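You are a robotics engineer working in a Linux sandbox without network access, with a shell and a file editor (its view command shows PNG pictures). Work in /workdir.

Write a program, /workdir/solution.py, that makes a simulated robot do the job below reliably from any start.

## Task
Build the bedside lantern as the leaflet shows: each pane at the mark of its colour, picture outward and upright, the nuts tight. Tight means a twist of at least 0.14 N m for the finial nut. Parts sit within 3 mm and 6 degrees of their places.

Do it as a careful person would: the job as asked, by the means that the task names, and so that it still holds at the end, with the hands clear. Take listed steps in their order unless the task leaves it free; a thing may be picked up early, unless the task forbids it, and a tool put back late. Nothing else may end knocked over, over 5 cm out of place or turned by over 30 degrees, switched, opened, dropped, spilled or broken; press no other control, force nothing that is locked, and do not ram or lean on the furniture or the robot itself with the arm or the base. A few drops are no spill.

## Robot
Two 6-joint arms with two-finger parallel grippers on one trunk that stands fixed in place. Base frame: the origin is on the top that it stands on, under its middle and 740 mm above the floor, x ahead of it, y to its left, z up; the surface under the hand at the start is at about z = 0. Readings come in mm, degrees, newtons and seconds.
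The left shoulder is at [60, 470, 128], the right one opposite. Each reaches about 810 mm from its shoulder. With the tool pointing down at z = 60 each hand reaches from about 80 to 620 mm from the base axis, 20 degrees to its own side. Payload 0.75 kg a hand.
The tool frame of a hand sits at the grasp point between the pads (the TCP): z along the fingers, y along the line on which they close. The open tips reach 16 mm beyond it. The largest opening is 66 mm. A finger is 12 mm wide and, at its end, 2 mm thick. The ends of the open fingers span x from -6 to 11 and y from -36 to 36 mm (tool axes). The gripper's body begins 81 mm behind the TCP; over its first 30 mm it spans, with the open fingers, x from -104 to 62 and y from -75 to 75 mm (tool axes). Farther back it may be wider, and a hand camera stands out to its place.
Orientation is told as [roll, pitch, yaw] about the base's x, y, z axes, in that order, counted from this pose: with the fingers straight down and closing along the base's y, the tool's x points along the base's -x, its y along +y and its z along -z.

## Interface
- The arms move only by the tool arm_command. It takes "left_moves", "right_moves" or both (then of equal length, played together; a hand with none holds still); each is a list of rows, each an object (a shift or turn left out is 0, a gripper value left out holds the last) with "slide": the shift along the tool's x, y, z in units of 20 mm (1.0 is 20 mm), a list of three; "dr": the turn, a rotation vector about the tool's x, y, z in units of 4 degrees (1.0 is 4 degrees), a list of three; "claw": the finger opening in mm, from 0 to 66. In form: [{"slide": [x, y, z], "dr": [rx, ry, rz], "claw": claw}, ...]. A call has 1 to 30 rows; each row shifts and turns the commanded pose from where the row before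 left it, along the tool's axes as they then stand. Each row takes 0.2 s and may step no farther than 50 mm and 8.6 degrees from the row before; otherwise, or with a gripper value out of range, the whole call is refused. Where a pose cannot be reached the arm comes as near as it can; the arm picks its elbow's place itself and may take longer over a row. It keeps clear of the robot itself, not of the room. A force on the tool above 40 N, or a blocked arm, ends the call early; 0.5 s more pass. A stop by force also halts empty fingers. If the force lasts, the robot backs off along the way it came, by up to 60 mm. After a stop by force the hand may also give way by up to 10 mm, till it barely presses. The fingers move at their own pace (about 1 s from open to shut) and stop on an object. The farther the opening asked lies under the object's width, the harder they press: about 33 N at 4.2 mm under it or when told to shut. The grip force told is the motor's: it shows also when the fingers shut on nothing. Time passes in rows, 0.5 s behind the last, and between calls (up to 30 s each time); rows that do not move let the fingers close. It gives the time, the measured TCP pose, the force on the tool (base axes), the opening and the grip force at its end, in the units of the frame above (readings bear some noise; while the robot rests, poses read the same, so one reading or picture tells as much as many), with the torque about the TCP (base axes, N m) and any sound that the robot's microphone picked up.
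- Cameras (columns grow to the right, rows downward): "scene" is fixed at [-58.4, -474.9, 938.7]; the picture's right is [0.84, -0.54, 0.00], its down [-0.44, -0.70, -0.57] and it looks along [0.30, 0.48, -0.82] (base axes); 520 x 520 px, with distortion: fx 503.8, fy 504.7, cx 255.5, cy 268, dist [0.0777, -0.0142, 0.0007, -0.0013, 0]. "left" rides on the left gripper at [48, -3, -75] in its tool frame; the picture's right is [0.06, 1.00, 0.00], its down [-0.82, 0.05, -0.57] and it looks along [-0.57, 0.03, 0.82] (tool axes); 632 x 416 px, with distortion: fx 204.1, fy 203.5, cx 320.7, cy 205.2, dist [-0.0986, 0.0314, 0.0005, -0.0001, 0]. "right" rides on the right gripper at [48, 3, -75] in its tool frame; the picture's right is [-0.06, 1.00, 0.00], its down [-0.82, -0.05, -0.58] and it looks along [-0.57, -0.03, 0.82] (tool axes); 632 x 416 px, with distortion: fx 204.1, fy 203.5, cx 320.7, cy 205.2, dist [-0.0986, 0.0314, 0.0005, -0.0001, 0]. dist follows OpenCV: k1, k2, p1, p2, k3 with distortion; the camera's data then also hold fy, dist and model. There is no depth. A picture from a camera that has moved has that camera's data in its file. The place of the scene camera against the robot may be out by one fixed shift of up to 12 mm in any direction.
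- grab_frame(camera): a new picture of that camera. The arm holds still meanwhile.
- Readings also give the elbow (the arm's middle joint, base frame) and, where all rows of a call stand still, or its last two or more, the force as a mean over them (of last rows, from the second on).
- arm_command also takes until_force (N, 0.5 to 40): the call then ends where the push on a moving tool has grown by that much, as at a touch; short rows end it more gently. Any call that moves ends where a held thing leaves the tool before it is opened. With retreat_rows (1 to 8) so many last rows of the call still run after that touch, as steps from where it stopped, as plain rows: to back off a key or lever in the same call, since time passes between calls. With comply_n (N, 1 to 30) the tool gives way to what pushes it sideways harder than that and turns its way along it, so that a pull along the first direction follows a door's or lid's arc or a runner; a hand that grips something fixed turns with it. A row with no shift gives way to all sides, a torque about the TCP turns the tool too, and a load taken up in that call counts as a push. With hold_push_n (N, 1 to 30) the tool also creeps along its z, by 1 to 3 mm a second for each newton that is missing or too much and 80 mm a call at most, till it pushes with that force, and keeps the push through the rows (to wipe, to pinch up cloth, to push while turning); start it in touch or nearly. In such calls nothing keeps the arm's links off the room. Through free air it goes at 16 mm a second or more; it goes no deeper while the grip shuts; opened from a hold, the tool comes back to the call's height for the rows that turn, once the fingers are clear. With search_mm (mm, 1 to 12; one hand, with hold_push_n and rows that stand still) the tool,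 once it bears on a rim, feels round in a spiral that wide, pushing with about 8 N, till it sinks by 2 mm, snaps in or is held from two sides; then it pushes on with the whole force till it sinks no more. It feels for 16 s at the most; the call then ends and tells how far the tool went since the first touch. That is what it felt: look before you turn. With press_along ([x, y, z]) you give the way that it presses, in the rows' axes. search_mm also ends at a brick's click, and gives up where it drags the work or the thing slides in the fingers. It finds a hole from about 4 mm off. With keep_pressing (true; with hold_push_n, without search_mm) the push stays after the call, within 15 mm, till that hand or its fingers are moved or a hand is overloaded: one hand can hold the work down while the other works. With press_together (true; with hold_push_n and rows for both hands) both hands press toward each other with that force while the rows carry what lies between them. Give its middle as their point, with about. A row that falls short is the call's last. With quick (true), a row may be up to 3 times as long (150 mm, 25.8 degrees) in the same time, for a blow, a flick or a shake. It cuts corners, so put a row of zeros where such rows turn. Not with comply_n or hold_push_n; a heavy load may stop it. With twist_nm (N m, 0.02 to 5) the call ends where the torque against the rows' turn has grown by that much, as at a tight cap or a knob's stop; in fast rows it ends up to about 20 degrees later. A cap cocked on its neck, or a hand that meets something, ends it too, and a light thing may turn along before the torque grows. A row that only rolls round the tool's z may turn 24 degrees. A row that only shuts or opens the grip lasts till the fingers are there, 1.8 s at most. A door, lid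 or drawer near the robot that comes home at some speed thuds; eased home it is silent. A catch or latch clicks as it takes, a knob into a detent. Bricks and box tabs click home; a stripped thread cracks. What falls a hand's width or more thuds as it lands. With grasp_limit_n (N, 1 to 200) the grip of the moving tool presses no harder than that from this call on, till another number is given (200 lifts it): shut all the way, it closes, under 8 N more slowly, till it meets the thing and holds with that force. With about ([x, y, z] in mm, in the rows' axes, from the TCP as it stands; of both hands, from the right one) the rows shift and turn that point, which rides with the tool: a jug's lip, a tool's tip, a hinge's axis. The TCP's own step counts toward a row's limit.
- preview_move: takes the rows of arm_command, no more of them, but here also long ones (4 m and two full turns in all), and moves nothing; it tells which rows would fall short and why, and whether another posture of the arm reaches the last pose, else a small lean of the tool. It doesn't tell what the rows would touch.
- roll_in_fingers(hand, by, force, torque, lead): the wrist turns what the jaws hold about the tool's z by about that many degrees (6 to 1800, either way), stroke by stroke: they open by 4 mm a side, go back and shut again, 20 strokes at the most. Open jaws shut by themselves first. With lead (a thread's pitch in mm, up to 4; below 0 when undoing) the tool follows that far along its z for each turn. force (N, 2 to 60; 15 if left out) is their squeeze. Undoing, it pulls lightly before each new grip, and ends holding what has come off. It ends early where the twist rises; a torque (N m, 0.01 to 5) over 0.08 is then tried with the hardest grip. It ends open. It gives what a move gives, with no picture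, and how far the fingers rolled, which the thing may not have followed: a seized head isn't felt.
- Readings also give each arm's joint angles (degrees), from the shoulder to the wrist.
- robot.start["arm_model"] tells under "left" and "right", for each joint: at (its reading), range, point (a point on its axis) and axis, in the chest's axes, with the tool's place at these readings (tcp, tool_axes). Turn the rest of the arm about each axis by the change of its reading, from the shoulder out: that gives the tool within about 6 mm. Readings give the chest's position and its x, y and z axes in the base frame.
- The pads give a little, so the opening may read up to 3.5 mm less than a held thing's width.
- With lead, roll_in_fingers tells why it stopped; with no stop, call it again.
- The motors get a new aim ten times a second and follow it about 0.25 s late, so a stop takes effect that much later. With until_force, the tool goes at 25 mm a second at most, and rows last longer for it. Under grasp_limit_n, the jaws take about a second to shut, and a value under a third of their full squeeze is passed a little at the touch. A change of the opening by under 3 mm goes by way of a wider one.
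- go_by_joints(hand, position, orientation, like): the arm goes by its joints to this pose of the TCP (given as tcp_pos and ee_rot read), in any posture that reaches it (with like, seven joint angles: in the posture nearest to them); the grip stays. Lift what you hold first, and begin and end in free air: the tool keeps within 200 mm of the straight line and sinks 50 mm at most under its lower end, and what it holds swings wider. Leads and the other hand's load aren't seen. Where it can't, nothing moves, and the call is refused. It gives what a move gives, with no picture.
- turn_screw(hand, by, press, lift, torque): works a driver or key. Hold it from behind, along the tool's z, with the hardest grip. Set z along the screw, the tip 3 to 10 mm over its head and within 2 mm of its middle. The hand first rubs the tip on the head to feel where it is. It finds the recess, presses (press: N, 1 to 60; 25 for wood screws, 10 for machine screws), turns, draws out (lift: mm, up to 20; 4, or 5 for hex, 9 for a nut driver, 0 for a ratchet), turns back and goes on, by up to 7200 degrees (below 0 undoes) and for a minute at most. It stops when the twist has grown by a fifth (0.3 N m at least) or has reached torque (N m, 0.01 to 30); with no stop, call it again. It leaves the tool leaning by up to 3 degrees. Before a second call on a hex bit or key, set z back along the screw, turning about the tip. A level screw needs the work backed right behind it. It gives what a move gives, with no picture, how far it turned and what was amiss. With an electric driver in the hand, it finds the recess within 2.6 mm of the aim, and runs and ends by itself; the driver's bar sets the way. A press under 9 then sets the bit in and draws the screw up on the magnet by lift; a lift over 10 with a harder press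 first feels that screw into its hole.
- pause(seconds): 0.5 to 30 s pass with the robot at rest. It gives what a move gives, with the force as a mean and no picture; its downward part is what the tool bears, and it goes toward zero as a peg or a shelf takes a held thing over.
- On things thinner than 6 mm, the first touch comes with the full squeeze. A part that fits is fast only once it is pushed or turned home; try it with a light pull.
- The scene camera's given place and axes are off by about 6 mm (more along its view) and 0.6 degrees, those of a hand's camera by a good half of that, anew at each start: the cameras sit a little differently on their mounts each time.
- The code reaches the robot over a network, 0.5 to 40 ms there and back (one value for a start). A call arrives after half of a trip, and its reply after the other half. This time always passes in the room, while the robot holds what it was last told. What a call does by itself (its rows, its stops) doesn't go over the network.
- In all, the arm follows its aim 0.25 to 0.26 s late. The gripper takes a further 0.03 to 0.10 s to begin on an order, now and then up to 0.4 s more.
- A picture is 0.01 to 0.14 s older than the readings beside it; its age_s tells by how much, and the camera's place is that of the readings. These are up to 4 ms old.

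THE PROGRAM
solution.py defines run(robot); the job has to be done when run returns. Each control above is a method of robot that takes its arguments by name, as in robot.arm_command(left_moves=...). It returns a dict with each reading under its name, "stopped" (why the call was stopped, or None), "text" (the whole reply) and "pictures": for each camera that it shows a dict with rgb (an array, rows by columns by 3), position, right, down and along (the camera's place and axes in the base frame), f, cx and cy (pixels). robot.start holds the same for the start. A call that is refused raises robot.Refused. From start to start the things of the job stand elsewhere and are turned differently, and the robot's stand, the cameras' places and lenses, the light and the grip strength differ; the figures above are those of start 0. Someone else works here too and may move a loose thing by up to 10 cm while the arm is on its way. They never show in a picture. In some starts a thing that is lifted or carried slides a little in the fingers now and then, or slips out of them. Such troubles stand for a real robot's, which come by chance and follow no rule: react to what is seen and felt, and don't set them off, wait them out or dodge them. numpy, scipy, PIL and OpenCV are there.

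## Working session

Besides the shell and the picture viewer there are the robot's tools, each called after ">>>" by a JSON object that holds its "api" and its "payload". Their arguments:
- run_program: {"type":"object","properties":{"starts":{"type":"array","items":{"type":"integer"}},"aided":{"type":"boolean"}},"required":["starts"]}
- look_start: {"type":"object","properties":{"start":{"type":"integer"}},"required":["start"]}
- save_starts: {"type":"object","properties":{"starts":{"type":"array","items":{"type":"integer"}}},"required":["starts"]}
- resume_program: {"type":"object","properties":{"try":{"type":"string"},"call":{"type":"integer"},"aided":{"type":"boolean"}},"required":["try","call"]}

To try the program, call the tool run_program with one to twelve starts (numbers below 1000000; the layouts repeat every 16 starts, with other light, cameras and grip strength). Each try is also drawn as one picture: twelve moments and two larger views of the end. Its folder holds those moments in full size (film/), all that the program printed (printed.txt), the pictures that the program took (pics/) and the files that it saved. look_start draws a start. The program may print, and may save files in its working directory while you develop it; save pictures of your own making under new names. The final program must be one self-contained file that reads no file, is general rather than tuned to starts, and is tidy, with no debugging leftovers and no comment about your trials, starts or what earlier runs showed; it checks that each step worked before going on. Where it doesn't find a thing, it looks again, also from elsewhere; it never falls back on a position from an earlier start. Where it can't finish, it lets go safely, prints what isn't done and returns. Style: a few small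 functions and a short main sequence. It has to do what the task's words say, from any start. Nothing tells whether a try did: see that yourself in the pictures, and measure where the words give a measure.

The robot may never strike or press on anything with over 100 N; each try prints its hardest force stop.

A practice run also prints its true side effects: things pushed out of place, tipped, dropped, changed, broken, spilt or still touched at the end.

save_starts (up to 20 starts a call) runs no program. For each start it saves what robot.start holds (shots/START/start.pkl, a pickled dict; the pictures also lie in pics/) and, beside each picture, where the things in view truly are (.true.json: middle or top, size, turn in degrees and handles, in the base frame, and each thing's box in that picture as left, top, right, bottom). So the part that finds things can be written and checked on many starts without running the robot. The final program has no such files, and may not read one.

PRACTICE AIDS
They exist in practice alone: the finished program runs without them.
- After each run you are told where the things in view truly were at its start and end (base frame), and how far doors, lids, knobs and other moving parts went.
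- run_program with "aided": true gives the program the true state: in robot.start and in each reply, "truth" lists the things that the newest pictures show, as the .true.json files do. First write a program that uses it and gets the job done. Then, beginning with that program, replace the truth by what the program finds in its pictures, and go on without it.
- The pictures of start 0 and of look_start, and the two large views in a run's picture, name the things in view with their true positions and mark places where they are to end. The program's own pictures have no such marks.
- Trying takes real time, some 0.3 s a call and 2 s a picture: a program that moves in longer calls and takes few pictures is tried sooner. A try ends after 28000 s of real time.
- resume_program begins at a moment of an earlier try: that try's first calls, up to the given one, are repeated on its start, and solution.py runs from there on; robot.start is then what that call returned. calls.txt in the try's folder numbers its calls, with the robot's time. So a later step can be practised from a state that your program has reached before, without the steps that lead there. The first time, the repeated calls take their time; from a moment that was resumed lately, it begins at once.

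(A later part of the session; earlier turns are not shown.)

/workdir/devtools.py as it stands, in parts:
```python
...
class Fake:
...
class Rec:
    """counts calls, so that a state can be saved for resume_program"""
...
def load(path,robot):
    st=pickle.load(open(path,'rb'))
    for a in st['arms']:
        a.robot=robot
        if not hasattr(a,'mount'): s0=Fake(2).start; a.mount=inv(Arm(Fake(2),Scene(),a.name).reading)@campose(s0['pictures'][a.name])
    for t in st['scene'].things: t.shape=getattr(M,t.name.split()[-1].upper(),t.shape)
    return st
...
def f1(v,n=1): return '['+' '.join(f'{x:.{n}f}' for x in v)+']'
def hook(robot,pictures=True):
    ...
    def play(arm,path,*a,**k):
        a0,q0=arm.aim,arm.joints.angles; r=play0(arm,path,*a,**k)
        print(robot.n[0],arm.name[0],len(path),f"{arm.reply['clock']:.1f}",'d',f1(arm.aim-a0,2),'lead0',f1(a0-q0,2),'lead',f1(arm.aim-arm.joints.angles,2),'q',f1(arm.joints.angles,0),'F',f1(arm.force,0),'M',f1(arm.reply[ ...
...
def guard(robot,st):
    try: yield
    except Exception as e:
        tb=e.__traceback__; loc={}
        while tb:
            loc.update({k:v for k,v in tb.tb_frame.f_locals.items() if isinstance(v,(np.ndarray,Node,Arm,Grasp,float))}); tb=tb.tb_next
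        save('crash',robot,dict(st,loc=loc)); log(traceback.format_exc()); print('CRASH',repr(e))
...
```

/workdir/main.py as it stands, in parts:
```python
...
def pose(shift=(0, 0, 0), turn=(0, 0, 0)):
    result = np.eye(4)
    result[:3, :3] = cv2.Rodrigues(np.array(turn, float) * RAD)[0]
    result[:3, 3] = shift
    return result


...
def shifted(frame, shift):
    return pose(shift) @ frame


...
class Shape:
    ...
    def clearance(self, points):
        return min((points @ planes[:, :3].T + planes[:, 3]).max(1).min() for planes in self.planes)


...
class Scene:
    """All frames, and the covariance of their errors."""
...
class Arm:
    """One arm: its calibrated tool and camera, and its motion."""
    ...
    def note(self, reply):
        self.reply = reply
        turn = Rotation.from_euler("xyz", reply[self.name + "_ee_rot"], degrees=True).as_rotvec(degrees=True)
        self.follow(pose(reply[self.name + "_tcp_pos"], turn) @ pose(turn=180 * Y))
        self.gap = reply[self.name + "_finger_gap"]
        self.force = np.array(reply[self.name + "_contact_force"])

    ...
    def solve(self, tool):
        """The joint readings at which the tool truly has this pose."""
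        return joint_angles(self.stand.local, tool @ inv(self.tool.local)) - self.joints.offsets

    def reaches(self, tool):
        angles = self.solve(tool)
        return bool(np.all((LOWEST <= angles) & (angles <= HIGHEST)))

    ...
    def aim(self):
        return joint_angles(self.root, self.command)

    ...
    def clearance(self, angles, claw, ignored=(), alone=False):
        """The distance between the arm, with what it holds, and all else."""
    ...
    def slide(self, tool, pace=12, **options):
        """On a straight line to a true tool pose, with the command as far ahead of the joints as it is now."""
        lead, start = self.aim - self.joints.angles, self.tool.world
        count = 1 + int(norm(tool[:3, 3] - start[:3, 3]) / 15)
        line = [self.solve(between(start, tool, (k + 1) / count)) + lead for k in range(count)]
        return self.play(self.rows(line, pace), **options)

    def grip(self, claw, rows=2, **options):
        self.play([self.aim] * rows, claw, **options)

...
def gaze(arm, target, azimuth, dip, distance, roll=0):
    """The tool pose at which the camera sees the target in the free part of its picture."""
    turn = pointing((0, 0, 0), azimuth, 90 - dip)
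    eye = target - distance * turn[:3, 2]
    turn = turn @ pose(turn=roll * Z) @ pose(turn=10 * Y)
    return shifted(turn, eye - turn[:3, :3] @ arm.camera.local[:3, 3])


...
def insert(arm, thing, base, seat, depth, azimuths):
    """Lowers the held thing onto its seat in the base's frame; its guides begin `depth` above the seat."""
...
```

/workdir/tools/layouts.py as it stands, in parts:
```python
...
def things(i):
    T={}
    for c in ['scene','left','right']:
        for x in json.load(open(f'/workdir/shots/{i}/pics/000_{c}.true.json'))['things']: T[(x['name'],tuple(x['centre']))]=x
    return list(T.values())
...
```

```bash
cd /workdir; grep -v look runs/032_start2/log.txt | cut -c1-200 | tail -50; tail -32 runs/032_start2/joints.txt | cut -c1-300 | sed 's/lead0 [^]]*]//'
```

```text
450 PLAN nut [298.2 -250.2 9.0] ('right', '[-0.0 -0.0 18.5 -90.0 155.9 0.0]', 0, '[207.5 -42.2 163.4]') 0.0 s
460 CHECK_HOLD r t 470.9 gap 18.2 [294.7 -253.4 63.3] [-1.7 0.0 22.0 88.5 -152.8 -1.5]
460 PICK r t 470.9 gap 18.2 [294.7 -253.4 63.3] [-1.7 0.0 22.0 88.5 -152.8 -1.5]
464 CHECK_HOLD r t 482.3 gap 18.2 [212.5 -37.6 211.5] [-0.2 0.3 17.3 90.1 -155.8 2.6]
465 WATCH l t 485.5 gap 65.8 [86.8 105.9 314.7] True
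  nut [-1.4 -1.8 31.2 5.5 -2.1 -0.2] in tool [-0.1 0.4 17.1] tool z [52.1 -52.4 202.3] base [264.1 14.1 9.2 -0.1 0.2 -90.4]
468   carry z 185.4 [0.9 -0.2 -0.7 0.1 -0.3 -0.1] F [4 10 2] gap 18.2 
469   carry z 177.4 [0.4 0.3 -0.2 0.2 -0.1 0.0] F [4 10 1] gap 18.2 
  nut [0.2 0.2 13.5 0.2 -0.2 -0.0] in tool [-0.1 0.3 17.1] tool z [55.3 -55.1 184.7] base [264.0 14.0 9.2 -0.1 0.2 -90.3]
472   carry z 171.4 [-0.4 -0.3 0.2 -0.1 0.1 -0.0] F [4 9 2] gap 18.2 
473   carry z 167.4 [-0.1 -0.1 0.3 -0.2 0.2 -0.0] F [4 10 3] gap 18.2 
  nut [-0.5 0.3 4.2 -0.2 0.2 0.1] in tool [-0.1 0.3 17.2] tool z [55.6 -54.6 175.4] base [264.0 14.2 9.2 -0.1 0.2 -90.4]
476   carry z 165.4 [0.6 0.3 1.9 -0.2 -0.1 0.0] F [2 7 2] gap 18.2 
   steer [0.6 0.2 -3.9]
   steer [0.7 0.3 -3.9]
   steer [0.1 -0.2 -3.3]
479   carry z 162.4 [-0.3 -0.7 3.6 -0.5 0.1 0.1] F [1 5 0] gap 18.2 
480   carry z 160.4 [-0.4 -0.0 3.0 -0.4 0.3 0.2] F [1 4 4] gap 18.2 
481   carry z 159.4 [0.3 0.4 1.8 -0.3 0.2 0.0] F [0 0 4] gap 18.5 
  nut [0.1 -0.6 -2.2 -0.2 0.2 -0.2] in tool [-0.1 0.3 17.2] tool z [54.6 -55.0 169.0] base [263.5 13.5 9.2 -0.1 0.2 -90.2]
  nut [0.1 -0.3 -3.3 0.3 -0.1 -0.0] in tool [0.6 0.5 16.6] tool z [55.3 -55.7 167.3] base [263.5 13.6 9.2 -0.1 0.2 -90.1]
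   steer [0.2 -0.9 -3.3]
   steer [0.5 -1.0 -1.8]
   steer [0.5 0.5 -1.7]
  nut [0.1 -0.3 -3.8 0.2 -0.1 -0.0] in tool [-0.1 -3.0 14.7] tool z [56.8 -52.7 164.8] base [261.3 13.3 9.2 -0.1 0.2 -89.8]
   steer [-2.9 0.9 -0.8]
   steer [-1.3 -0.4 -0.7]
   steer [1.0 -1.0 -0.7]
   steer [0.9 0.4 -0.5]
   steer [-0.1 0.9 -0.6]
  nut [0.1 -0.3 -3.5 0.2 -0.1 -0.0] in tool [1.2 -0.2 13.4] tool z [55.9 -55.4 163.9] base [261.3 13.1 9.2 -0.1 0.2 -89.7]
   steer [-0.1 -0.0 0.1]
  nut [0.1 -0.3 -3.8 0.3 -0.1 -0.0] in tool [0.5 -1.5 13.4] tool z [56.2 -53.9 163.6] base [260.5 13.1 9.2 -0.1 0.2 -89.9]
   steer [-1.5 0.3 0.4]
   steer [-0.2 -0.3 -0.2]
  nut [0.0 -0.2 -4.0 0.3 -0.1 -0.0] in tool [0.4 -0.0 13.3] tool z [55.2 -54.9 163.3] base [260.0 13.0 9.2 -0.1 0.2 -89.8]
   steer [-0.5 -0.6 0.7]
  nut [0.0 -0.2 -4.0 0.3 -0.0 -0.0] in tool [1.0 -0.2 13.1] tool z [55.8 -55.1 163.0] base [260.1 13.4 9.2 -0.1 0.2 -89.9]
   steer [-0.3 -0.1 1.0]
  nut [-0.0 -0.2 -4.1 0.3 -0.1 -0.0] in tool [0.6 0.5 12.7] tool z [55.7 -54.9 162.6] base [258.8 13.7 9.2 -0.1 0.2 -90.7]
521 r 1 552.8 d [0.00 0.00 0.00 0.00 0.00 20.00]  lead [0.07 -0.19 -0.33 -0.24 -0.13 0.32] q [70 28 66 6 84 -100] F [0 3 2] M [-0.27 0.00 0.05] gap 17.9 28.7
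522 r 1 553.5 d [0.00 0.00 0.00 0.00 0.00 20.00]  lead [0.07 -0.20 -0.31 -0.27 -0.13 0.34] q [70 28 66 6 84 -80] F [-0 1 -1] M [-0.10 -0.09 0.04] gap 17.9 28.8
523 r 1 554.2 d [0.00 0.00 0.00 0.00 0.00 20.00]  lead [0.09 -0.20 -0.31 -0.28 -0.09 0.29] q [70 28 66 6 84 -60] F [1 2 0] M [-0.27 0.02 0.06] gap 17.6 29.1
524 r 1 555.0 d [0.00 0.00 0.00 0.00 0.00 20.00]  lead [0.12 -0.17 -0.34 -0.33 -0.02 0.62] q [70 28 66 6 84 -41] F [-1 -3 -0] M [0.23 -0.23 -0.03] gap 17.6 28.7
525 r 1 555.7 d [0.00 0.00 0.00 0.00 0.00 20.00]  lead [0.11 -0.17 -0.33 -0.29 -0.02 0.42] q [70 28 66 6 84 -20] F [-1 1 0] M [0.09 -0.31 0.00] gap 17.6 29.0
526 r 1 556.4 d [0.00 0.00 0.00 0.00 0.00 20.00]  lead [0.08 -0.14 -0.38 -0.21 0.06 0.32] q [70 28 66 6 83 -0] F [-1 0 -0] M [0.02 -0.35 -0.01] gap 17.6 29.4
527 r 1 557.1 d [0.00 0.00 0.00 0.00 0.00 20.00]  lead [0.05 -0.17 -0.33 -0.09 -0.05 0.45] q [70 28 66 6 84 20] F [-1 0 0] M [-0.09 -0.24 0.00] gap 17.6 29.2
528 r 1 557.8 d [0.00 0.00 0.00 0.00 0.00 20.00]  lead [0.09 -0.21 -0.27 -0.12 -0.16 0.56] q [70 28 66 6 84 39] F [-1 -3 0] M [0.10 -0.33 -0.02] gap 17.6 28.5
529 r 1 558.5 d [0.00 0.00 0.00 0.00 0.00 20.00]  lead [0.07 -0.23 -0.25 -0.07 -0.22 0.28] q [70 28 66 6 84 60] F [-1 -2 0] M [0.14 -0.18 0.00] gap 17.6 29.0
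530 r 1 559.3 d [0.00 0.00 0.00 -0.00 0.00 20.00]  lead [0.10 -0.23 -0.27 -0.12 -0.23 0.35] q [70 28 66 6 84 80] F [-1 -2 0] M [0.25 -0.17 -0.01] gap 17.6 29.4
531 r 1 560.0 d [0.00 0.00 0.00 0.00 0.00 20.00]  lead [0.07 -0.19 -0.33 -0.08 -0.16 0.42] q [70 28 66 6 84 100] F [-1 -1 1] M [0.23 -0.18 0.03] gap 17.6 29.0
532 r 1 560.7 d [0.00 0.00 0.00 0.00 0.00 20.00]  lead [0.09 -0.20 -0.33 -0.12 -0.19 0.47] q [70 28 66 6 84 120] F [-1 -2 0] M [0.39 -0.27 -0.03] gap 17.6 29.2
533 r 1 561.4 d [0.00 0.00 0.00 0.00 0.00 20.00]  lead [0.06 -0.23 -0.28 -0.06 -0.28 0.21] q [70 28 66 6 84 140] F [0 -0 0] M [0.20 -0.32 0.02] gap 17.6 29.2
534 r 1 562.1 d [0.00 0.00 0.00 0.00 0.00 20.00]  lead [0.06 -0.23 -0.31 -0.10 -0.26 0.63] q [70 28 66 6 84 159] F [0 1 1] M [0.01 -0.35 0.02] gap 17.9 28.8
535 r 3 563.4 d [0.00 0.00 0.00 0.00 0.00 0.00]  lead [0.00 -0.23 -0.29 -0.13 -0.31 -0.23] q [70 28 66 6 84 160] F [-0 0 -1] M [0.07 0.01 -0.02] gap 35.8 0.1
536 r 15 567.0 d [0.00 0.00 0.00 0.00 0.00 -320.00]  lead [0.17 -0.25 -0.29 -0.32 -0.32 -0.56] q [70 28 66 6 84 -159] F [1 2 1] M [0.00 0.04 0.04] gap 35.8 0.0
538 r 3 568.5 d [0.00 0.00 0.00 0.00 0.00 0.00]  lead [0.13 -0.24 -0.31 -0.34 -0.37 -0.10] q [70 28 66 6 84 -160] F [-2 -2 -0] M [0.09 -0.32 -0.02] gap 17.9 29.1
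539 r 1 569.2 d [0.00 0.00 0.00 0.00 0.00 20.00]  lead [0.10 -0.21 -0.35 -0.30 -0.29 0.26] q [70 28 66 6 84 -140] F [0 1 1] M [-0.33 -0.08 0.04] gap 17.9 28.6
540 r 1 570.1 d [0.00 0.00 0.00 0.00 0.00 20.00]  lead [0.10 -0.21 -0.35 -0.33 -0.30 0.42] q [70 28 66 6 84 -120] F [-2 -2 0] M [0.01 -0.21 0.04] gap 17.9 29.1
541 r 1 570.8 d [0.00 0.00 0.00 0.00 0.00 20.00]  lead [0.08 -0.22 -0.34 -0.30 -0.29 0.25] q [70 28 66 6 84 -100] F [0 0 -0] M [-0.28 0.01 0.02] gap 17.9 29.0
542 r 1 571.5 d [0.00 0.00 0.00 0.00 0.00 20.00]  lead [0.08 -0.24 -0.30 -0.31 -0.31 0.56] q [70 28 66 6 84 -81] F [-1 -2 -1] M [0.03 -0.05 0.03] gap 17.9 28.9
543 r 1 572.2 d [0.00 0.00 0.00 0.00 0.00 20.00]  lead [0.06 -0.22 -0.33 -0.25 -0.21 0.46] q [70 28 66 6 84 -60] F [-2 -4 0] M [0.18 -0.13 0.01] gap 17.9 29.2
544 r 1 573.1 d [0.00 0.00 0.00 0.00 0.00 20.00]  lead [0.08 -0.24 -0.30 -0.20 -0.25 0.26] q [70 28 66 6 84 -40] F [-0 -3 0] M [0.19 -0.18 0.03] gap 17.9 28.8
545 r 1 573.8 d [0.00 0.00 0.00 0.00 0.00 20.00]  lead [0.09 -0.25 -0.28 -0.18 -0.25 0.17] q [70 28 66 6 84 -20] F [1 4 1] M [-0.07 -0.13 0.02] gap 17.9 28.6
546 r 1 574.6 d [0.00 0.00 0.00 -0.00 0.00 20.00]  lead [0.03 -0.22 -0.33 -0.00 -0.20 0.21] q [70 28 66 6 84 -0] F [-1 -2 -0] M [0.19 -0.35 0.01] gap 17.9 28.9
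547 r 1 575.3 d [0.00 0.00 0.00 0.00 0.00 20.00]  lead [0.08 -0.24 -0.32 -0.06 -0.20 0.45] q [70 28 66 6 84 20] F [-1 1 -1] M [-0.12 -0.47 0.02] gap 17.9 28.8
548 r 1 576.0 d [0.00 0.00 0.00 0.00 0.00 20.00]  lead [0.11 -0.24 -0.37 -0.10 -0.17 0.38] q [70 28 66 6 84 40] F [-1 -2 -1] M [-0.07 -0.43 0.01] gap 17.6 29.2
549 r 1 576.7 d [0.00 0.00 0.00 -0.00 0.00 20.00]  lead [0.15 -0.30 -0.30 -0.18 -0.26 0.07] q [70 28 66 6 84 60] F [-1 -3 0] M [0.21 -0.14 0.00] gap 17.6 29.0
550 r 1 577.4 d [0.00 0.00 0.00 0.00 0.00 20.00]  lead [0.14 -0.29 -0.34 -0.21 -0.23 0.50] q [70 28 66 6 84 79] F [-1 -1 -1] M [0.15 -0.08 0.05] gap 17.6 28.6
551 r 1 578.1 d [0.00 0.00 0.00 0.00 0.00 20.00]  lead [0.09 -0.28 -0.35 -0.22 -0.25 0.67] q [70 28 66 6 84 99] F [0 2 -1] M [-0.04 -0.02 0.17] gap 17.6 29.0
552 r 1 578.9 d [0.00 0.00 0.00 0.00 0.00 20.00]  lead [-0.00 -0.24 -0.42 -0.15 -0.18 1.59] q [70 28 66 6 84 118] F [-2 -2 -0] M [0.15 -0.16 0.27] gap 17.6 29.2
553 r 1 579.6 d [0.00 0.00 0.00 0.00 0.00 20.00]  lead [-0.04 -0.32 -0.25 -0.20 -0.31 3.03] q [70 28 66 6 84 137] F [0 1 0] M [0.00 -0.09 0.45] gap 17.9 29.0
```

```bash
cd /workdir && cat > solution.py <<'EOF'
import sys; sys.path.insert(0,'/workdir')
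from devtools import *
def roll(arm,to,step=22.5,**k):
    q=arm.aim; by=to-q[5]; n=math.ceil(abs(by)/step); d=np.eye(6)[5]*by
    return arm.play([q+d*(i+1)/n for i in range(n)],**k)
def run(robot):
  robot=Rec(robot); robot.n[0]=555; st=load('/workdir/runs/032_start2/on.pkl',robot); L,R=st['arms']; W=st['W']; sc=st['scene']; base=W['base'][0]; hook(robot)
  with guard(robot,st):
    roll(R,-100)
    roll(R,160,twist_nm=.15)
    print(R.reply['text'])
    R.grip(0,3)
    for i in range(3): roll(R,R.aim[5]+3)
    R.grip(36,3)
    roll(R,-160)
    r=R.command@pose(turn=180*Y)
    R.note(robot.go_by_joints(hand='right',position=list(r[:3,3]),orientation=list(Rotation.from_matrix(r[:3,:3]).as_euler('xyz',degrees=True)),like=R.reply['right_joint angles']))
    print(R.reply['text'])
    R.grip(36,2)
    R.grip(0,3)
    for to in range(-150,100,10): roll(R,to)
    R.grip(36,3)
    R.slide(shifted(R.tool.world,50*Z))
EOF
```

```text
(no output)
```

>>> {"api": "resume_program", "payload": {"try": "032_start2", "call": 555, "aided": true}}

```text
start 2: the program ran to its end; ended at 618 s after 38 calls; force stops 0; side effects: none; picture: runs/033_start2/film.png
truly, at the start (base frame, mm): lantern base middle [261.0, 15.0, 86.0], turned -180.0 degrees; battery candle middle [130.0, -212.0, 19.0], turned -87.0 degrees; corner post middle [225.0, 190.0, 69.0], turned -90.0 degrees; corner post middle [225.0, 256.0, 69.0], turned -90.0 degrees; corner post middle [225.0, 322.0, 69.0], turned -90.0 degrees; corner post middle [225.0, 388.0, 69.0], turned -90.0 degrees; lantern pane middle [443.0, 355.0, 67.0], turned -90.0 degrees; lantern pane middle [325.0, 220.0, 67.0], turned -90.0 degrees; lantern pane middle [323.0, 355.0, 67.0], turned -90.0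 degrees; lantern pane middle [443.0, 220.0, 67.0], turned -90.0 degrees; top frame middle [410.0, -155.0, 25.0], turned -90.0 degrees; lantern roof middle [399.0, -357.0, 28.0], turned -93.0 degrees; finial nut middle [229.0, -255.0, 21.0], turned -77.0 degrees; finial nut middle [297.0, -249.0, 21.0], turned -168.0 degrees; finial nut middle [411.0, -285.0, 21.0], turned 90.0 degrees; finial nut middle [469.0, -285.0, 21.0], turned 90.0 degrees
truly, at the end (base frame, mm): lantern base middle [253.0, 20.0, 86.0], turned 174.0 degrees; battery candle middle [130.0, -212.0, 19.0], turned -87.0 degrees; corner post middle [204.0, 80.0, 87.0], turned -96.0 degrees; corner post middle [303.0, -40.0, 87.0], turned 172.0 degrees; corner post middle [194.0, -30.0, 87.0], turned -95.0 degrees; corner post middle [313.0, 69.0, 87.0], turned -94.0 degrees; lantern pane middle [442.0, 355.0, 66.0], turned -90.0 degrees; lantern pane middle [199.0, 25.0, 89.0], turned -96.0 degrees; lantern pane middle [249.0, -35.0, 89.0], turned -5.0 degrees; lantern pane middle [473.0, 59.0, 11.0], turned 89.0 degrees; top frame middle [254.0, 20.0, 151.0], turned 174.0 degrees; lantern roof middle [399.0, -358.0, 28.0], turned -92.0 degrees; finial nut middle [229.0, -255.0, 21.0], turned -77.0 degrees; finial nut middle [193.0, -30.0, 167.0], turned 46.0 degrees; finial nut middle [411.0, -285.0, 21.0], turned 90.0 degrees; finial nut middle [469.0, -285.0, 21.0], turned 90.0 degrees
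clock: 585.3
left_tcp_pos: [83.4, 105.7, 308.6]
left_ee_rot: [-3.3, -66.1, -42.0]
left_contact_force: [0.1, -0.1, 0.4]
left_moment: [0.05, 0.02, -0.02]
left_finger_gap: 65.8
left_grip_force: 0.0
left_joint angles: [114.0, -19.0, 0.0, 116.9, -67.3, 67.1, 90.1]
left_elbow: [76.9, 508.1, 431.0]
right_tcp_pos: [195.1, -39.9, 175.5]
right_ee_rot: [-2.0, 6.2, -54.4]
right_contact_force: [-0.3, 3.1, 2.5]
right_moment: [-0.16, -0.09, -0.26]
right_finger_gap: 17.9
right_grip_force: 28.8
right_joint angles: [69.8, 17.0, 0.0, 77.5, 6.4, 83.7, 123.4]
right_elbow: [109.9, -334.0, 397.0]
right joints allow a turn about the tool's z of: [50.0, -290.0]
chest position: [-0.1, -0.1, 128.1]
chest axes: [[1.0, 0.0, 0.0], [0.0, 1.0, 0.0], [0.0, 0.0, 1.0]]
stops so far: 1, the hardest at 40 N
stopped in row 12 (right hand): the torque grew by the amount asked; the commanded pose is now the measured one
clock: 593.9
left_tcp_pos: [83.4, 105.7, 308.6]
left_ee_rot: [-3.3, -66.1, -42.0]
left_contact_force: [0.3, 0.3, 0.0]
left_moment: [-0.02, 0.0, 0.01]
left_finger_gap: 65.8
left_grip_force: 0.0
left_joint angles: [114.0, -19.0, 0.0, 116.9, -67.3, 67.1, 90.1]
left_elbow: [76.9, 508.1, 431.0]
right_tcp_pos: [195.5, -40.0, 174.9]
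right_ee_rot: [-6.4, -0.5, -130.3]
right_contact_force: [0.3, 1.4, 5.4]
right_moment: [-0.13, 0.0, 0.04]
right_finger_gap: 35.6
right_grip_force: 0.1
right_joint angles: [69.8, 17.1, 0.0, 77.5, 6.2, 83.6, -160.6]
right_elbow: [109.9, -334.0, 397.0]
chest position: [-0.1, -0.1, 128.1]
chest axes: [[1.0, 0.0, 0.0], [0.0, 1.0, 0.0], [0.0, 0.0, 1.0]]
stops so far: 1, the hardest at 40 N
```

```bash
cd /workdir; cat runs/033_start2/joints.txt | cut -c1-330 | sed 's/lead0 [^]]*]//;s/d \[[^]]*]//'
```

```text
556 r 11 582.4   lead [-0.05 -0.30 -0.25 -0.26 -0.31 -0.58] q [70 28 66 6 84 -99] F [-1 1 -2] M [-0.25 0.07 -0.04] gap 17.6 29.0
557 r 12 585.3   lead [0.00 0.00 0.00 0.00 0.00 0.00] q [70 28 66 6 84 123] F [-0 3 2] M [-0.16 -0.09 -0.26] gap 17.9 28.8 stopped in row 12 (right hand): the torque grew by the amount asked; the commanded pose is now the measured one
558 r 3 586.4   lead [0.01 -0.01 0.02 -0.01 -0.05 0.41] q [70 28 66 6 84 123] F [1 2 3] M [-0.14 -0.09 -0.22] gap 17.9 29.0
559 r 1 587.1   lead [0.04 -0.04 0.06 -0.05 -0.09 2.94] q [70 28 66 6 84 124] F [1 -0 -1] M [0.23 -0.07 0.06] gap 17.9 29.2
560 r 1 587.8   lead [0.07 -0.01 0.01 -0.07 -0.11 3.49] q [70 28 66 6 84 126] F [-1 -4 -0] M [0.31 -0.11 0.15] gap 17.6 28.9
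561 r 1 588.7   lead [0.04 -0.06 0.07 -0.02 -0.19 3.86] q [70 28 66 6 84 129] F [0 -0 0] M [0.09 -0.03 0.29] gap 17.6 28.6
562 r 3 590.0   lead [0.03 -0.02 -0.01 0.05 -0.08 1.86] q [70 28 66 6 84 131] F [1 1 0] M [-0.13 0.02 0.00] gap 35.8 0.0
563 r 13 593.2   lead [0.07 0.01 -0.05 0.01 0.04 1.65] q [70 28 66 6 84 -162] F [-1 -1 -1] M [0.07 -0.06 -0.02] gap 35.8 0.0
565 r 2 594.8   lead [0.02 -0.08 0.01 0.07 -0.01 0.38] q [70 28 66 6 84 -160] F [-0 -1 6] M [-0.01 -0.15 0.10] gap 35.6 0.0
566 r 3 596.3   lead [0.01 -0.10 0.01 0.12 -0.14 -0.35] q [70 28 66 6 84 -160] F [-1 -2 5] M [-0.07 -0.11 -0.03] gap 19.0 28.7
567 r 1 597.1   lead [-0.04 -0.06 -0.02 0.16 -0.30 0.53] q [70 28 66 6 84 -151] F [-2 -4 5] M [0.04 -0.24 0.02] gap 18.5 28.8
568 r 1 597.8   lead [-0.15 -0.08 0.01 0.28 -0.40 1.57] q [70 28 66 6 84 -142] F [-0 -1 8] M [-0.33 0.01 0.26] gap 17.9 28.7
569 r 1 598.5   lead [-0.06 -0.08 0.03 0.26 -0.15 2.16] q [70 28 66 6 84 -132] F [-1 -4 7] M [0.01 -0.17 0.31] gap 18.5 29.1
570 r 1 599.2   lead [0.11 -0.02 -0.06 0.37 0.06 1.71] q [70 28 66 6 84 -122] F [0 -1 4] M [-0.25 -0.07 0.27] gap 18.8 29.1
571 r 1 600.1   lead [0.28 -0.03 -0.03 0.50 0.08 1.68] q [70 28 66 6 84 -112] F [1 -1 4] M [0.10 -0.21 0.27] gap 17.9 29.3
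572 r 1 600.9   lead [0.50 -0.05 -0.01 0.48 -0.01 2.22] q [69 28 66 6 84 -102] F [2 -1 8] M [0.07 -0.26 0.31] gap 17.4 28.8
573 r 1 601.6   lead [0.74 -0.05 -0.00 0.40 -0.17 2.50] q [69 28 66 6 84 -92] F [2 -2 11] M [0.09 -0.09 0.38] gap 16.8 29.1
574 r 1 602.4   lead [0.77 -0.03 -0.00 0.30 -0.43 1.40] q [69 28 66 6 84 -81] F [0 -4 11] M [0.08 -0.03 0.13] gap 15.7 29.2
575 r 1 603.1   lead [0.92 0.15 -0.38 0.28 -0.16 0.63] q [69 28 67 6 84 -71] F [2 -2 6] M [-0.22 0.08 0.05] gap 0.0 22.9
576 r 1 603.8   lead [0.00 0.00 0.00 0.00 0.00 0.00] q [69 28 67 6 84 -70] F [-0 -2 0] M [0.10 -0.11 -0.01] gap 0.0 22.6 stopped in row 1 (right hand): the held thing left the tool; the commanded pose is now the measured one
577 r 1 604.5   lead [0.09 -0.02 0.07 0.02 -0.03 0.53] q [69 28 67 6 84 -51] F [-2 -4 -1] M [0.13 -0.11 -0.01] gap 0.0 23.1
578 r 1 605.2   lead [0.15 -0.01 0.06 -0.02 -0.15 0.81] q [69 28 67 6 84 -41] F [-1 -3 1] M [0.15 -0.09 0.02] gap 0.0 22.1
579 r 1 606.1   lead [0.21 0.00 0.02 -0.04 -0.12 0.88] q [69 28 67 6 84 -31] F [1 -0 1] M [0.11 -0.03 0.03] gap 0.0 22.6
580 r 1 606.8   lead [0.18 0.02 -0.01 0.02 0.00 0.34] q [69 28 67 6 84 -20] F [1 2 1] M [-0.21 0.11 0.01] gap 0.0 22.8
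581 r 1 607.5   lead [0.17 -0.04 0.06 -0.06 -0.10 0.50] q [69 28 67 6 84 -10] F [-1 -4 -0] M [0.15 -0.14 0.01] gap 0.0 23.1
582 r 1 608.3   lead [0.17 0.03 -0.04 -0.14 0.03 0.68] q [69 28 67 6 84 -1] F [-1 -2 -1] M [0.10 -0.11 0.00] gap 0.0 22.8
583 r 1 609.0   lead [0.12 -0.01 -0.01 -0.07 0.04 0.46] q [69 28 67 6 84 10] F [0 0 0] M [-0.07 -0.01 0.00] gap 0.0 22.9
584 r 1 609.7   lead [0.16 -0.06 0.04 -0.17 0.13 0.77] q [69 28 67 6 84 19] F [0 0 0] M [0.01 -0.02 0.01] gap 0.0 22.2
585 r 1 610.4   lead [0.09 -0.04 0.02 0.01 0.05 0.42] q [69 28 67 6 84 30] F [2 2 1] M [-0.20 0.05 0.00] gap 0.0 22.7
586 r 1 611.1   lead [0.07 -0.02 -0.02 -0.00 0.16 0.67] q [69 28 67 6 84 39] F [-0 -2 -1] M [0.15 -0.11 -0.02] gap 0.0 22.6
587 r 1 611.8   lead [0.13 -0.05 0.07 -0.10 -0.22 0.88] q [69 28 67 6 84 49] F [-1 -4 0] M [0.17 -0.13 0.04] gap 0.0 22.7
588 r 1 612.5   lead [0.12 -0.05 0.09 -0.11 -0.43 0.85] q [69 28 67 6 84 59] F [-1 -3 4] M [-0.03 0.07 0.07] gap 0.0 23.0
589 r 1 613.3   lead [0.01 -0.03 0.05 -0.08 -0.43 0.96] q [69 28 67 6 84 69] F [-1 -2 3] M [0.00 0.01 0.10] gap 0.0 22.4
590 r 1 614.0   lead [-0.10 0.03 -0.02 -0.04 -0.37 1.19] q [69 28 67 6 84 79] F [-1 -2 4] M [0.02 0.00 0.08] gap 0.0 22.5
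591 r 1 614.7   lead [-0.05 0.00 -0.02 -0.04 -0.15 0.59] q [69 28 67 6 84 89] F [1 2 3] M [-0.19 0.13 0.04] gap 0.0 22.7
592 r 3 616.4   lead [0.09 -0.05 0.10 -0.03 -0.19 0.33] q [69 28 67 6 84 90] F [-1 -1 -0] M [-0.01 -0.06 -0.01] gap 36.1 0.0
593 r 6 618.1   lead [0.06 -0.01 -0.24 -0.02 0.10 0.06] q [69 28 57 6 93 90] F [-2 -6 -4] M [0.17 -0.05 0.00] gap 36.1 0.0
```

```bash
cd /workdir
cat tools/layouts.py; cat tools/topdown.py | head -40; python3 tools/topdown.py >/dev/null 2>&1; ls -la /tmp/top.png; python3 - <<'EOF'
import sys; sys.path[:0]=['/workdir','/workdir/tools']
from layouts import things
for i in range(16):
    T=things(i); s=f'{i:2d}'
    for n in ('lantern base','top frame','battery candle','lantern roof','finial nut'):
        s+=' '+n.split()[-1]+':'+' '.join(f"({x['centre'][0]:.0f},{x['centre'][1]:.0f},{x['foot_top_z'][0]:.0f}"+(f",y{(x['yaw']+45)%90-45:.0f}" if 'base' in n else '')+(f",t{x['tilt']:.0f}" if x['tilt']>1 else '')+')' for x in T if x['name']==n)
    print(s)
EOF
```

```text
import json,numpy as np
def things(i):
    T={}
    for c in ['scene','left','right']:
        for x in json.load(open(f'/workdir/shots/{i}/pics/000_{c}.true.json'))['things']: T[(x['name'],tuple(x['centre']))]=x
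    return list(T.values())
if __name__=='__main__':
  for i in range(16):
    T=things(i); f=lambda n:[x for x in T if n in x['name']]
    s=lambda x:f"({x['centre'][0]:.0f},{x['centre'][1]:.0f},{x['foot_top_z'][0]:.0f}|{x.get('yaw')},{x.get('tilt')})"
    print(i,'frame',*map(s,f('frame')),'base',*map(s,f('base')),'candle',*map(s,f('candle')),'roof',*map(s,f('roof')),'nuts',*map(s,f('nut')))
  print(json.dumps(things(0)[0])); print(json.load(open('/workdir/shots/0/pics/000_scene.true.json')).keys())
import sys; sys.path[:0]=['/workdir','/workdir/tools']
import io,contextlib
with contextlib.redirect_stdout(io.StringIO()): from layouts import things
import numpy as np,cv2
s=.42
def P(x,y): return (int((430-y)*s),int((640-x)*s))
def rect(im,c,w,h,yaw,col,th=1):
    a=np.radians(yaw);R=np.array([[np.cos(a),-np.sin(a)],[np.sin(a),np.cos(a)]])
    cv2.polylines(im,[np.int32([P(*(np.array(c[:2])+R@[i*w/2,j*h/2])) for i,j in((1,1),(1,-1),(-1,-1),(-1,1))])],True,col,th,cv2.LINE_AA)
ims=[]
for i in range(16):
    im=np.full((int(680*s),int(900*s),3),255,np.uint8)
    for t in things(i):
        n,c,y=t['name'],t['centre'],t['yaw']
        if n=='top frame': rect(im,c,150,150,y,(0,60,120)); rect(im,(c[0]-65,c[1]+205),340,780,0,(150,150,150))
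        if n=='lantern base': rect(im,c,160,160,y,(0,0,200),2); cv2.putText(im,f"{i}: {c[0]:.0f},{c[1]:.0f} y{y%90:.0f}",(5,14),0,.5,(0,0,0))
        if n=='corner post': rect(im,c,22,22,y,(0,60,120))
        if n=='lantern pane': rect(im,c,96,3,y,(200,100,0))
        if n=='lantern roof': rect(im,c,80,80,y,(160,0,160))
        if n=='finial nut': cv2.circle(im,P(*c[:2]),4,(0,160,200),-1 if t['tilt']<5 else 1)
        if n=='battery candle': cv2.circle(im,P(*c[:2]),8,(0,160,0),-1 if t['tilt']<5 else 1)
    cv2.circle(im,P(0,0),int(52*s),(0,0,0),1)
    for sd in (1,-1): cv2.circle(im,P(60,470*sd),int(530*s),(220,220,220),1)
    ims.append(cv2.copyMakeBorder(im,1,1,1,1,0))
cv2.imwrite('/tmp/top.png',np.vstack([np.hstack(ims[i:i+4]) for i in range(0,16,4)]))
-rw-r--r-- 1 agent agent 252915 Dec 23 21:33 /tmp/top.png
 0 base:(273,27,9,y-12) frame:(410,-155,21) candle:(123,-88,0) roof:(315,-412,0) nut:(210,-181,9) (241,-264,9) (388,-286,9) (456,-323,9)
 1 base:(325,200,9,y0) frame:(410,-5,21) candle:(315,-246,0) roof:(103,168,0) nut:(301,30,9) (353,-135,9) (408,-117,9) (542,-50,-9,t116)
 2 base:(261,15,9,y0) frame:(410,-155,21) candle:(130,-212,-3,t90) roof:(399,-357,-2,t11) nut:(229,-255,9) (297,-249,9) (411,-285,9) (469,-285,9)
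 3 base:(325,0,9,y0) frame:(410,-205,21) candle:(89,22,0) roof:(526,-431,0) nut:(301,-251,9) (329,-373,9) (411,-335,9) (535,-275,0)
 4 base:(325,0,9,y0) frame:(410,-205,21) candle:(133,72,-7,t90) roof:(147,-217,-1,t9) nut:(203,-369,9) (325,-311,9) (391,-382,9) (499,-415,-9,t116)
 5 base:(275,50,9,y0) frame:(360,-155,21) candle:(407,43,9) roof:(137,-148,9) nut:(240,-331,9) (261,-212,9) (426,-276,9) (489,-186,0)
 6 base:(264,8,9,y-15) frame:(410,-205,21) candle:(454,53,9) roof:(214,-297,9) nut:(327,-368,9) (399,-341,9) (469,-378,9) (537,-277,0)
 7 base:(244,-11,9,y12) frame:(310,-205,21) candle:(305,-451,0) roof:(18,-128,0) nut:(149,-351,9) (254,-372,9) (311,-335,9) (506,-262,0)
 8 base:(352,33,9,y11) frame:(410,-155,21) candle:(204,-30,9) roof:(221,-413,0) nut:(241,-288,9) (314,-293,9) (413,-316,9) (491,-327,9)
 9 base:(325,0,9,y0) frame:(410,-205,21) candle:(291,-123,9) roof:(415,-466,0) nut:(230,-331,9) (396,-319,9) (464,-335,9) (525,-388,0)
10 base:(381,-13,9,y-18) frame:(410,-205,21) candle:(154,-48,-2,t17) roof:(205,-317,9) nut:(335,-331,9) (379,-380,9) (482,-336,9) (498,-384,9)
11 base:(325,0,9,y0) frame:(410,-205,21) candle:(464,73,9) roof:(115,-74,0) nut:(250,-321,9) (323,-374,9) (364,-346,9) (450,-364,9)
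12 base:(225,0,9,y0) frame:(310,-205,21) candle: roof:(512,-374,0) nut:(192,-375,9) (259,-314,9) (353,-340,9) (437,-286,0)
13 base:(173,-7,1,y-21,t4) frame:(410,-205,21) candle:(411,-52,9) roof:(271,-422,-1,t8) nut:(295,-288,9) (379,-365,9) (542,-278,-9,t116) (596,-282,0)
14 base:(202,0,9,y-28) frame:(410,-205,21) candle:(483,54,9) roof:(182,-294,9) nut:(273,-303,9) (375,-370,9) (424,-327,9) (460,-384,9)
15 base:(194,8,3,y25,t2) frame:(410,-205,21) candle:(364,-2,9) roof:(420,-429,-1,t7) nut:(273,-352,9) (312,-389,9) (384,-317,9) (500,-375,9)
```

View /tmp/top.png

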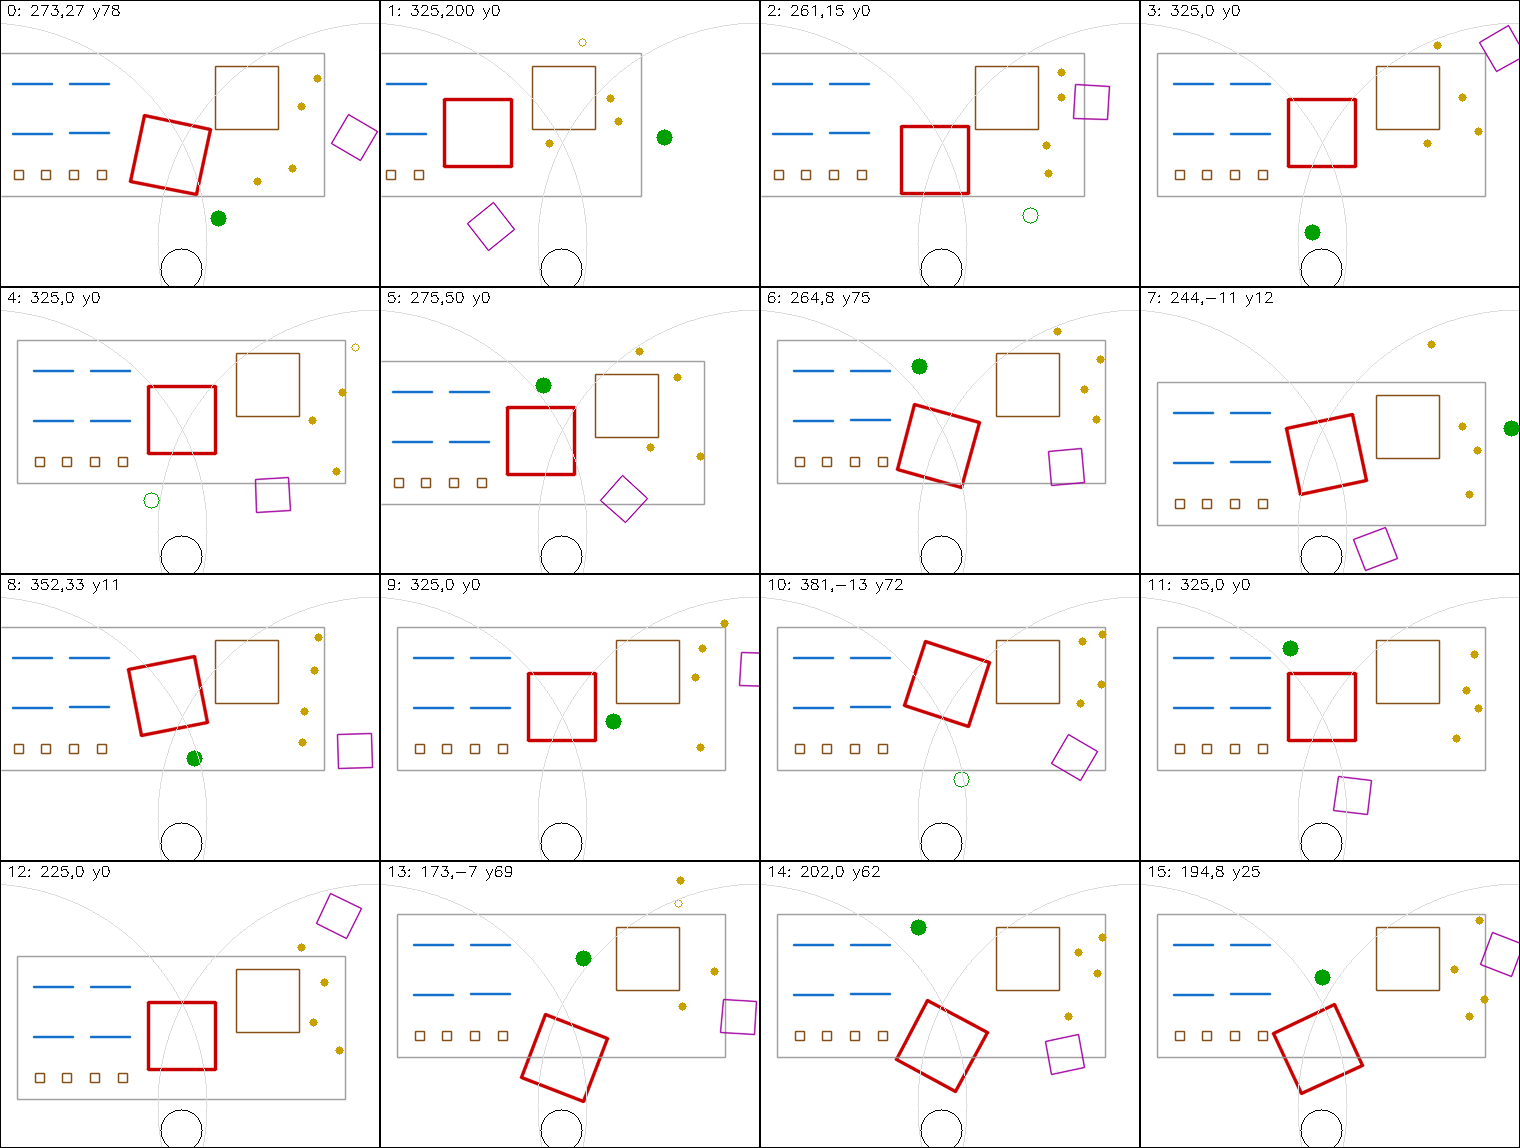

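```bash
cd /workdir && python3 tools/m.py /tmp/sc.png 4 0.9 shots/{1,4,12,13,7,10,2,15}/pics/000_scene.png; cat tools/m.py; cat /tmp/feas.py | head -50
```

```text
import sys,cv2,numpy as np
# montage: m.py out cols scale [rot] files...
out,cols,sc=sys.argv[1],int(sys.argv[2]),float(sys.argv[3]); fs=sys.argv[4:]
rot=False
if fs[0]=='rot': rot=True;fs=fs[1:]
ims=[]
for f in fs:
    im=cv2.imread(f)
    if rot: im=im[::-1,::-1].copy()
    im=cv2.resize(im,None,fx=sc,fy=sc,interpolation=cv2.INTER_CUBIC if sc>1 else cv2.INTER_AREA)
    cv2.putText(im,f.split('/')[-1][:-4],(3,14),0,0.45,(0,255,255),1)
    ims.append(im)
h=max(i.shape[0] for i in ims);w=max(i.shape[1] for i in ims)
ims=[cv2.copyMakeBorder(i,0,h-i.shape[0],0,w-i.shape[1],0) for i in ims]
while len(ims)%cols: ims.append(np.zeros_like(ims[0]))
cv2.imwrite(out,np.vstack([np.hstack(ims[i:i+cols]) for i in range(0,len(ims),cols)]))
import sys; sys.path.insert(0,'/workdir')
from devtools import *
rb=Fake(0); sc=Scene(); L,R=[Arm(rb,sc,h) for h in('left','right')]; L.other,R.other=R,L
base=Node(sc,None,pose(),np.ones(6),BASE,'base')
posts=[Node(sc,base,pose(turn=90*k*Z)@pose((55,55,18)),np.ones(6),POST,'post') for k in range(4)]
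def ease(arm,goal,grasps,lift,ign):
    o=sorted((g.cost+strain(arm,goal@g.tool)+strain(arm,shifted(goal@g.tool,lift*Z)),i) for i,g in enumerate(grasps))
    for c,i in o:
        if c==np.inf: break
        g=grasps[i]
        if arm.clearance(arm.solve(goal@g.tool),g.width+12,ign,True)>0.5: return c
    return 999
for yaw in (0,20,45,70):
  print('yaw',yaw,'  x:',*[f'{x:11d}' for x in (180,220,260,300,340)])
  for y in (120,85,60,35,10,-15):
    row=[]
    for x in (180,220,260,300,340):
        base.local=pose((x,y,9),yaw*Z)
        po=max(ease(L,p.world,GRASPS[POST],156,posts) for p in posts)
        pa=max(ease(L,base.world@pose(turn=90*k*Z)@pose((55,0,22)),GRASPS[PANE],136,[]) for k in range(4))
        nu=max(min(ease(a,base.world@pose(turn=90*k*Z)@pose((55,55,146)),GRASPS[NUT][::3],28,[]) for a in (L,R)) for k in range(4))
        row.append(f'{po:3.0f}/{pa:3.0f}/{nu:3.0f}')
    print(f'y {y:4d}     ',*row)
```

```bash
cd /workdir && export OMP_NUM_THREADS=1 && cat > /tmp/views.py <<'EOF'
import sys; sys.path.insert(0,'/workdir')
from devtools import *
for i in range(16):
    s=Fake(i).start; print(i,s['left_tcp_pos'],s['left_ee_rot'],s['right_tcp_pos'],s['right_ee_rot'],s['left_finger_gap'])
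rb=Fake(0); sc=Scene(); L,R=[Arm(rb,sc,h) for h in('left','right')]; L.other,R.other=R,L
V=[(280,20,65,50,380,0),(280,20,90,45,380,60),(280,20,45,48,380,80),(280,20,35,55,380,0),(280,20,65,42,400,-70),(280,20,95,50,380,-50),(280,-40,65,65,330,0),(130,-60,100,65,340,0),(440,-230,30,65,330,0),(430,-400,5,65,330,0),(250,-330,40,85,320,0)]
for a in (R,L):
  for x,y,az,dip,d,roll in V:
    T=gaze(a,np.array([x,-a.side*y,20.]),-a.side*az,dip,d,-a.side*roll)
    print(a.name,f1(T[:3,3],0),f1(a.solve(T),0),a.reaches(T),round(a.clearance(a.solve(T),66,alone=True)))
EOF
python3 /tmp/views.py
```

```text
0 [280.4, 215.4, 298.6] [0.6, 0.5, -0.2] [339.7, -92.7, 227.1] [-0.8, 0.6, 0.3] 66.1
1 [286.5, 304.4, 321.1] [0.3, 0.7, -0.1] [395.4, -469.9, 203.6] [-0.1, 0.8, 0.0] 66.0
2 [299.3, 188.3, 270.6] [0.6, 0.4, -0.2] [341.2, -90.5, 227.5] [-0.5, 0.6, 0.3] 66.1
3 [360.3, 210.8, 227.1] [0.6, 0.6, -0.1] [272.6, -94.3, 280.7] [-0.7, 0.4, 0.3] 65.9
4 [339.4, 95.2, 226.3] [0.7, 0.6, -0.3] [311.5, -166.0, 227.6] [-0.7, 0.3, 0.3] 65.9
5 [368.0, 255.8, 252.7] [0.4, 0.6, -0.1] [285.5, -41.8, 263.4] [-0.9, 0.4, 0.3] 65.9
6 [362.6, 206.3, 227.8] [0.7, 0.7, -0.2] [312.5, -162.8, 228.4] [-0.5, 0.5, 0.3] 66.0
7 [326.6, 132.7, 227.6] [0.8, 0.6, -0.2] [331.3, -119.5, 249.8] [-0.6, 0.3, 0.3] 65.9
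8 [317.2, 154.3, 228.2] [0.7, 0.4, -0.2] [336.5, -105.0, 227.3] [-0.8, 0.5, 0.3] 66.0
9 [321.2, 145.2, 253.1] [0.7, 0.6, -0.2] [319.4, -149.1, 226.9] [-0.7, 0.6, 0.2] 66.0
10 [319.7, 150.3, 278.8] [0.7, 0.6, -0.2] [324.7, -137.6, 227.8] [-0.8, 0.6, 0.2] 66.0
11 [331.0, 121.0, 226.9] [0.7, 0.5, -0.3] [319.7, -149.0, 226.7] [-0.7, 0.6, 0.3] 66.0
12 [315.5, 158.8, 254.2] [0.7, 0.6, -0.2] [396.3, -470.9, 250.6] [0.1, 0.8, 0.0] 66.1
13 [325.4, 135.6, 227.9] [0.7, 0.6, -0.3] [327.0, -131.4, 227.5] [-0.7, 0.6, 0.3] 66.0
14 [333.0, 116.2, 261.8] [0.7, 0.6, -0.3] [327.7, -129.2, 255.7] [-0.6, 0.6, 0.3] 65.9
15 [320.9, 145.5, 227.6] [0.7, 0.6, -0.2] [323.3, -141.0, 277.0] [-0.6, 0.4, 0.3] 65.9
right [213 -131 271] [66 -5 93 -1 62 1] True 132
right [311 -181 241] [30 5 93 41 73 -13] True 135
right [165 -144 244] [80 -16 111 -18 46 119] True 55
right [165 -65 284] [84 12 71 -19 81 50] True 32
right [156 -173 244] [88 -22 117 -33 50 -30] True 90
right [271 -155 265] [46 -3 94 21 62 -101] True 120
right [252 -108 260] [62 11 74 1 80 -3] True 73
right [147 -136 269] [71 -0 85 7 82 -29] True 57
right [378 -270 260] [33 5 82 -1 79 3] True 62
right [357 -410 260] [13 -9 95 -2 79 8] True 105
right [262 -324 261] [36 -6 91 -0 100 -4] True 92
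left [212 131 271] [-66 -5 93 1 62 -1] True 132
left [311 181 242] [-30 5 93 -41 73 12] True 135
left [165 144 244] [-80 -16 111 18 46 -119] True 56
left [164 64 284] [-84 12 71 19 81 -50] True 32
left [156 173 244] [-88 -22 117 33 50 30] True 91
left [271 155 264] [-46 -3 94 -21 62 101] True 120
left [251 108 260] [-62 11 74 -1 80 3] True 73
left [146 137 269] [-71 -0 85 -7 82 29] True 57
left [377 269 260] [-33 5 82 1 79 -3] True 62
left [356 409 260] [-13 -9 95 2 79 -8] True 105
left [262 324 261] [-36 -6 91 0 100 4] True 92
```

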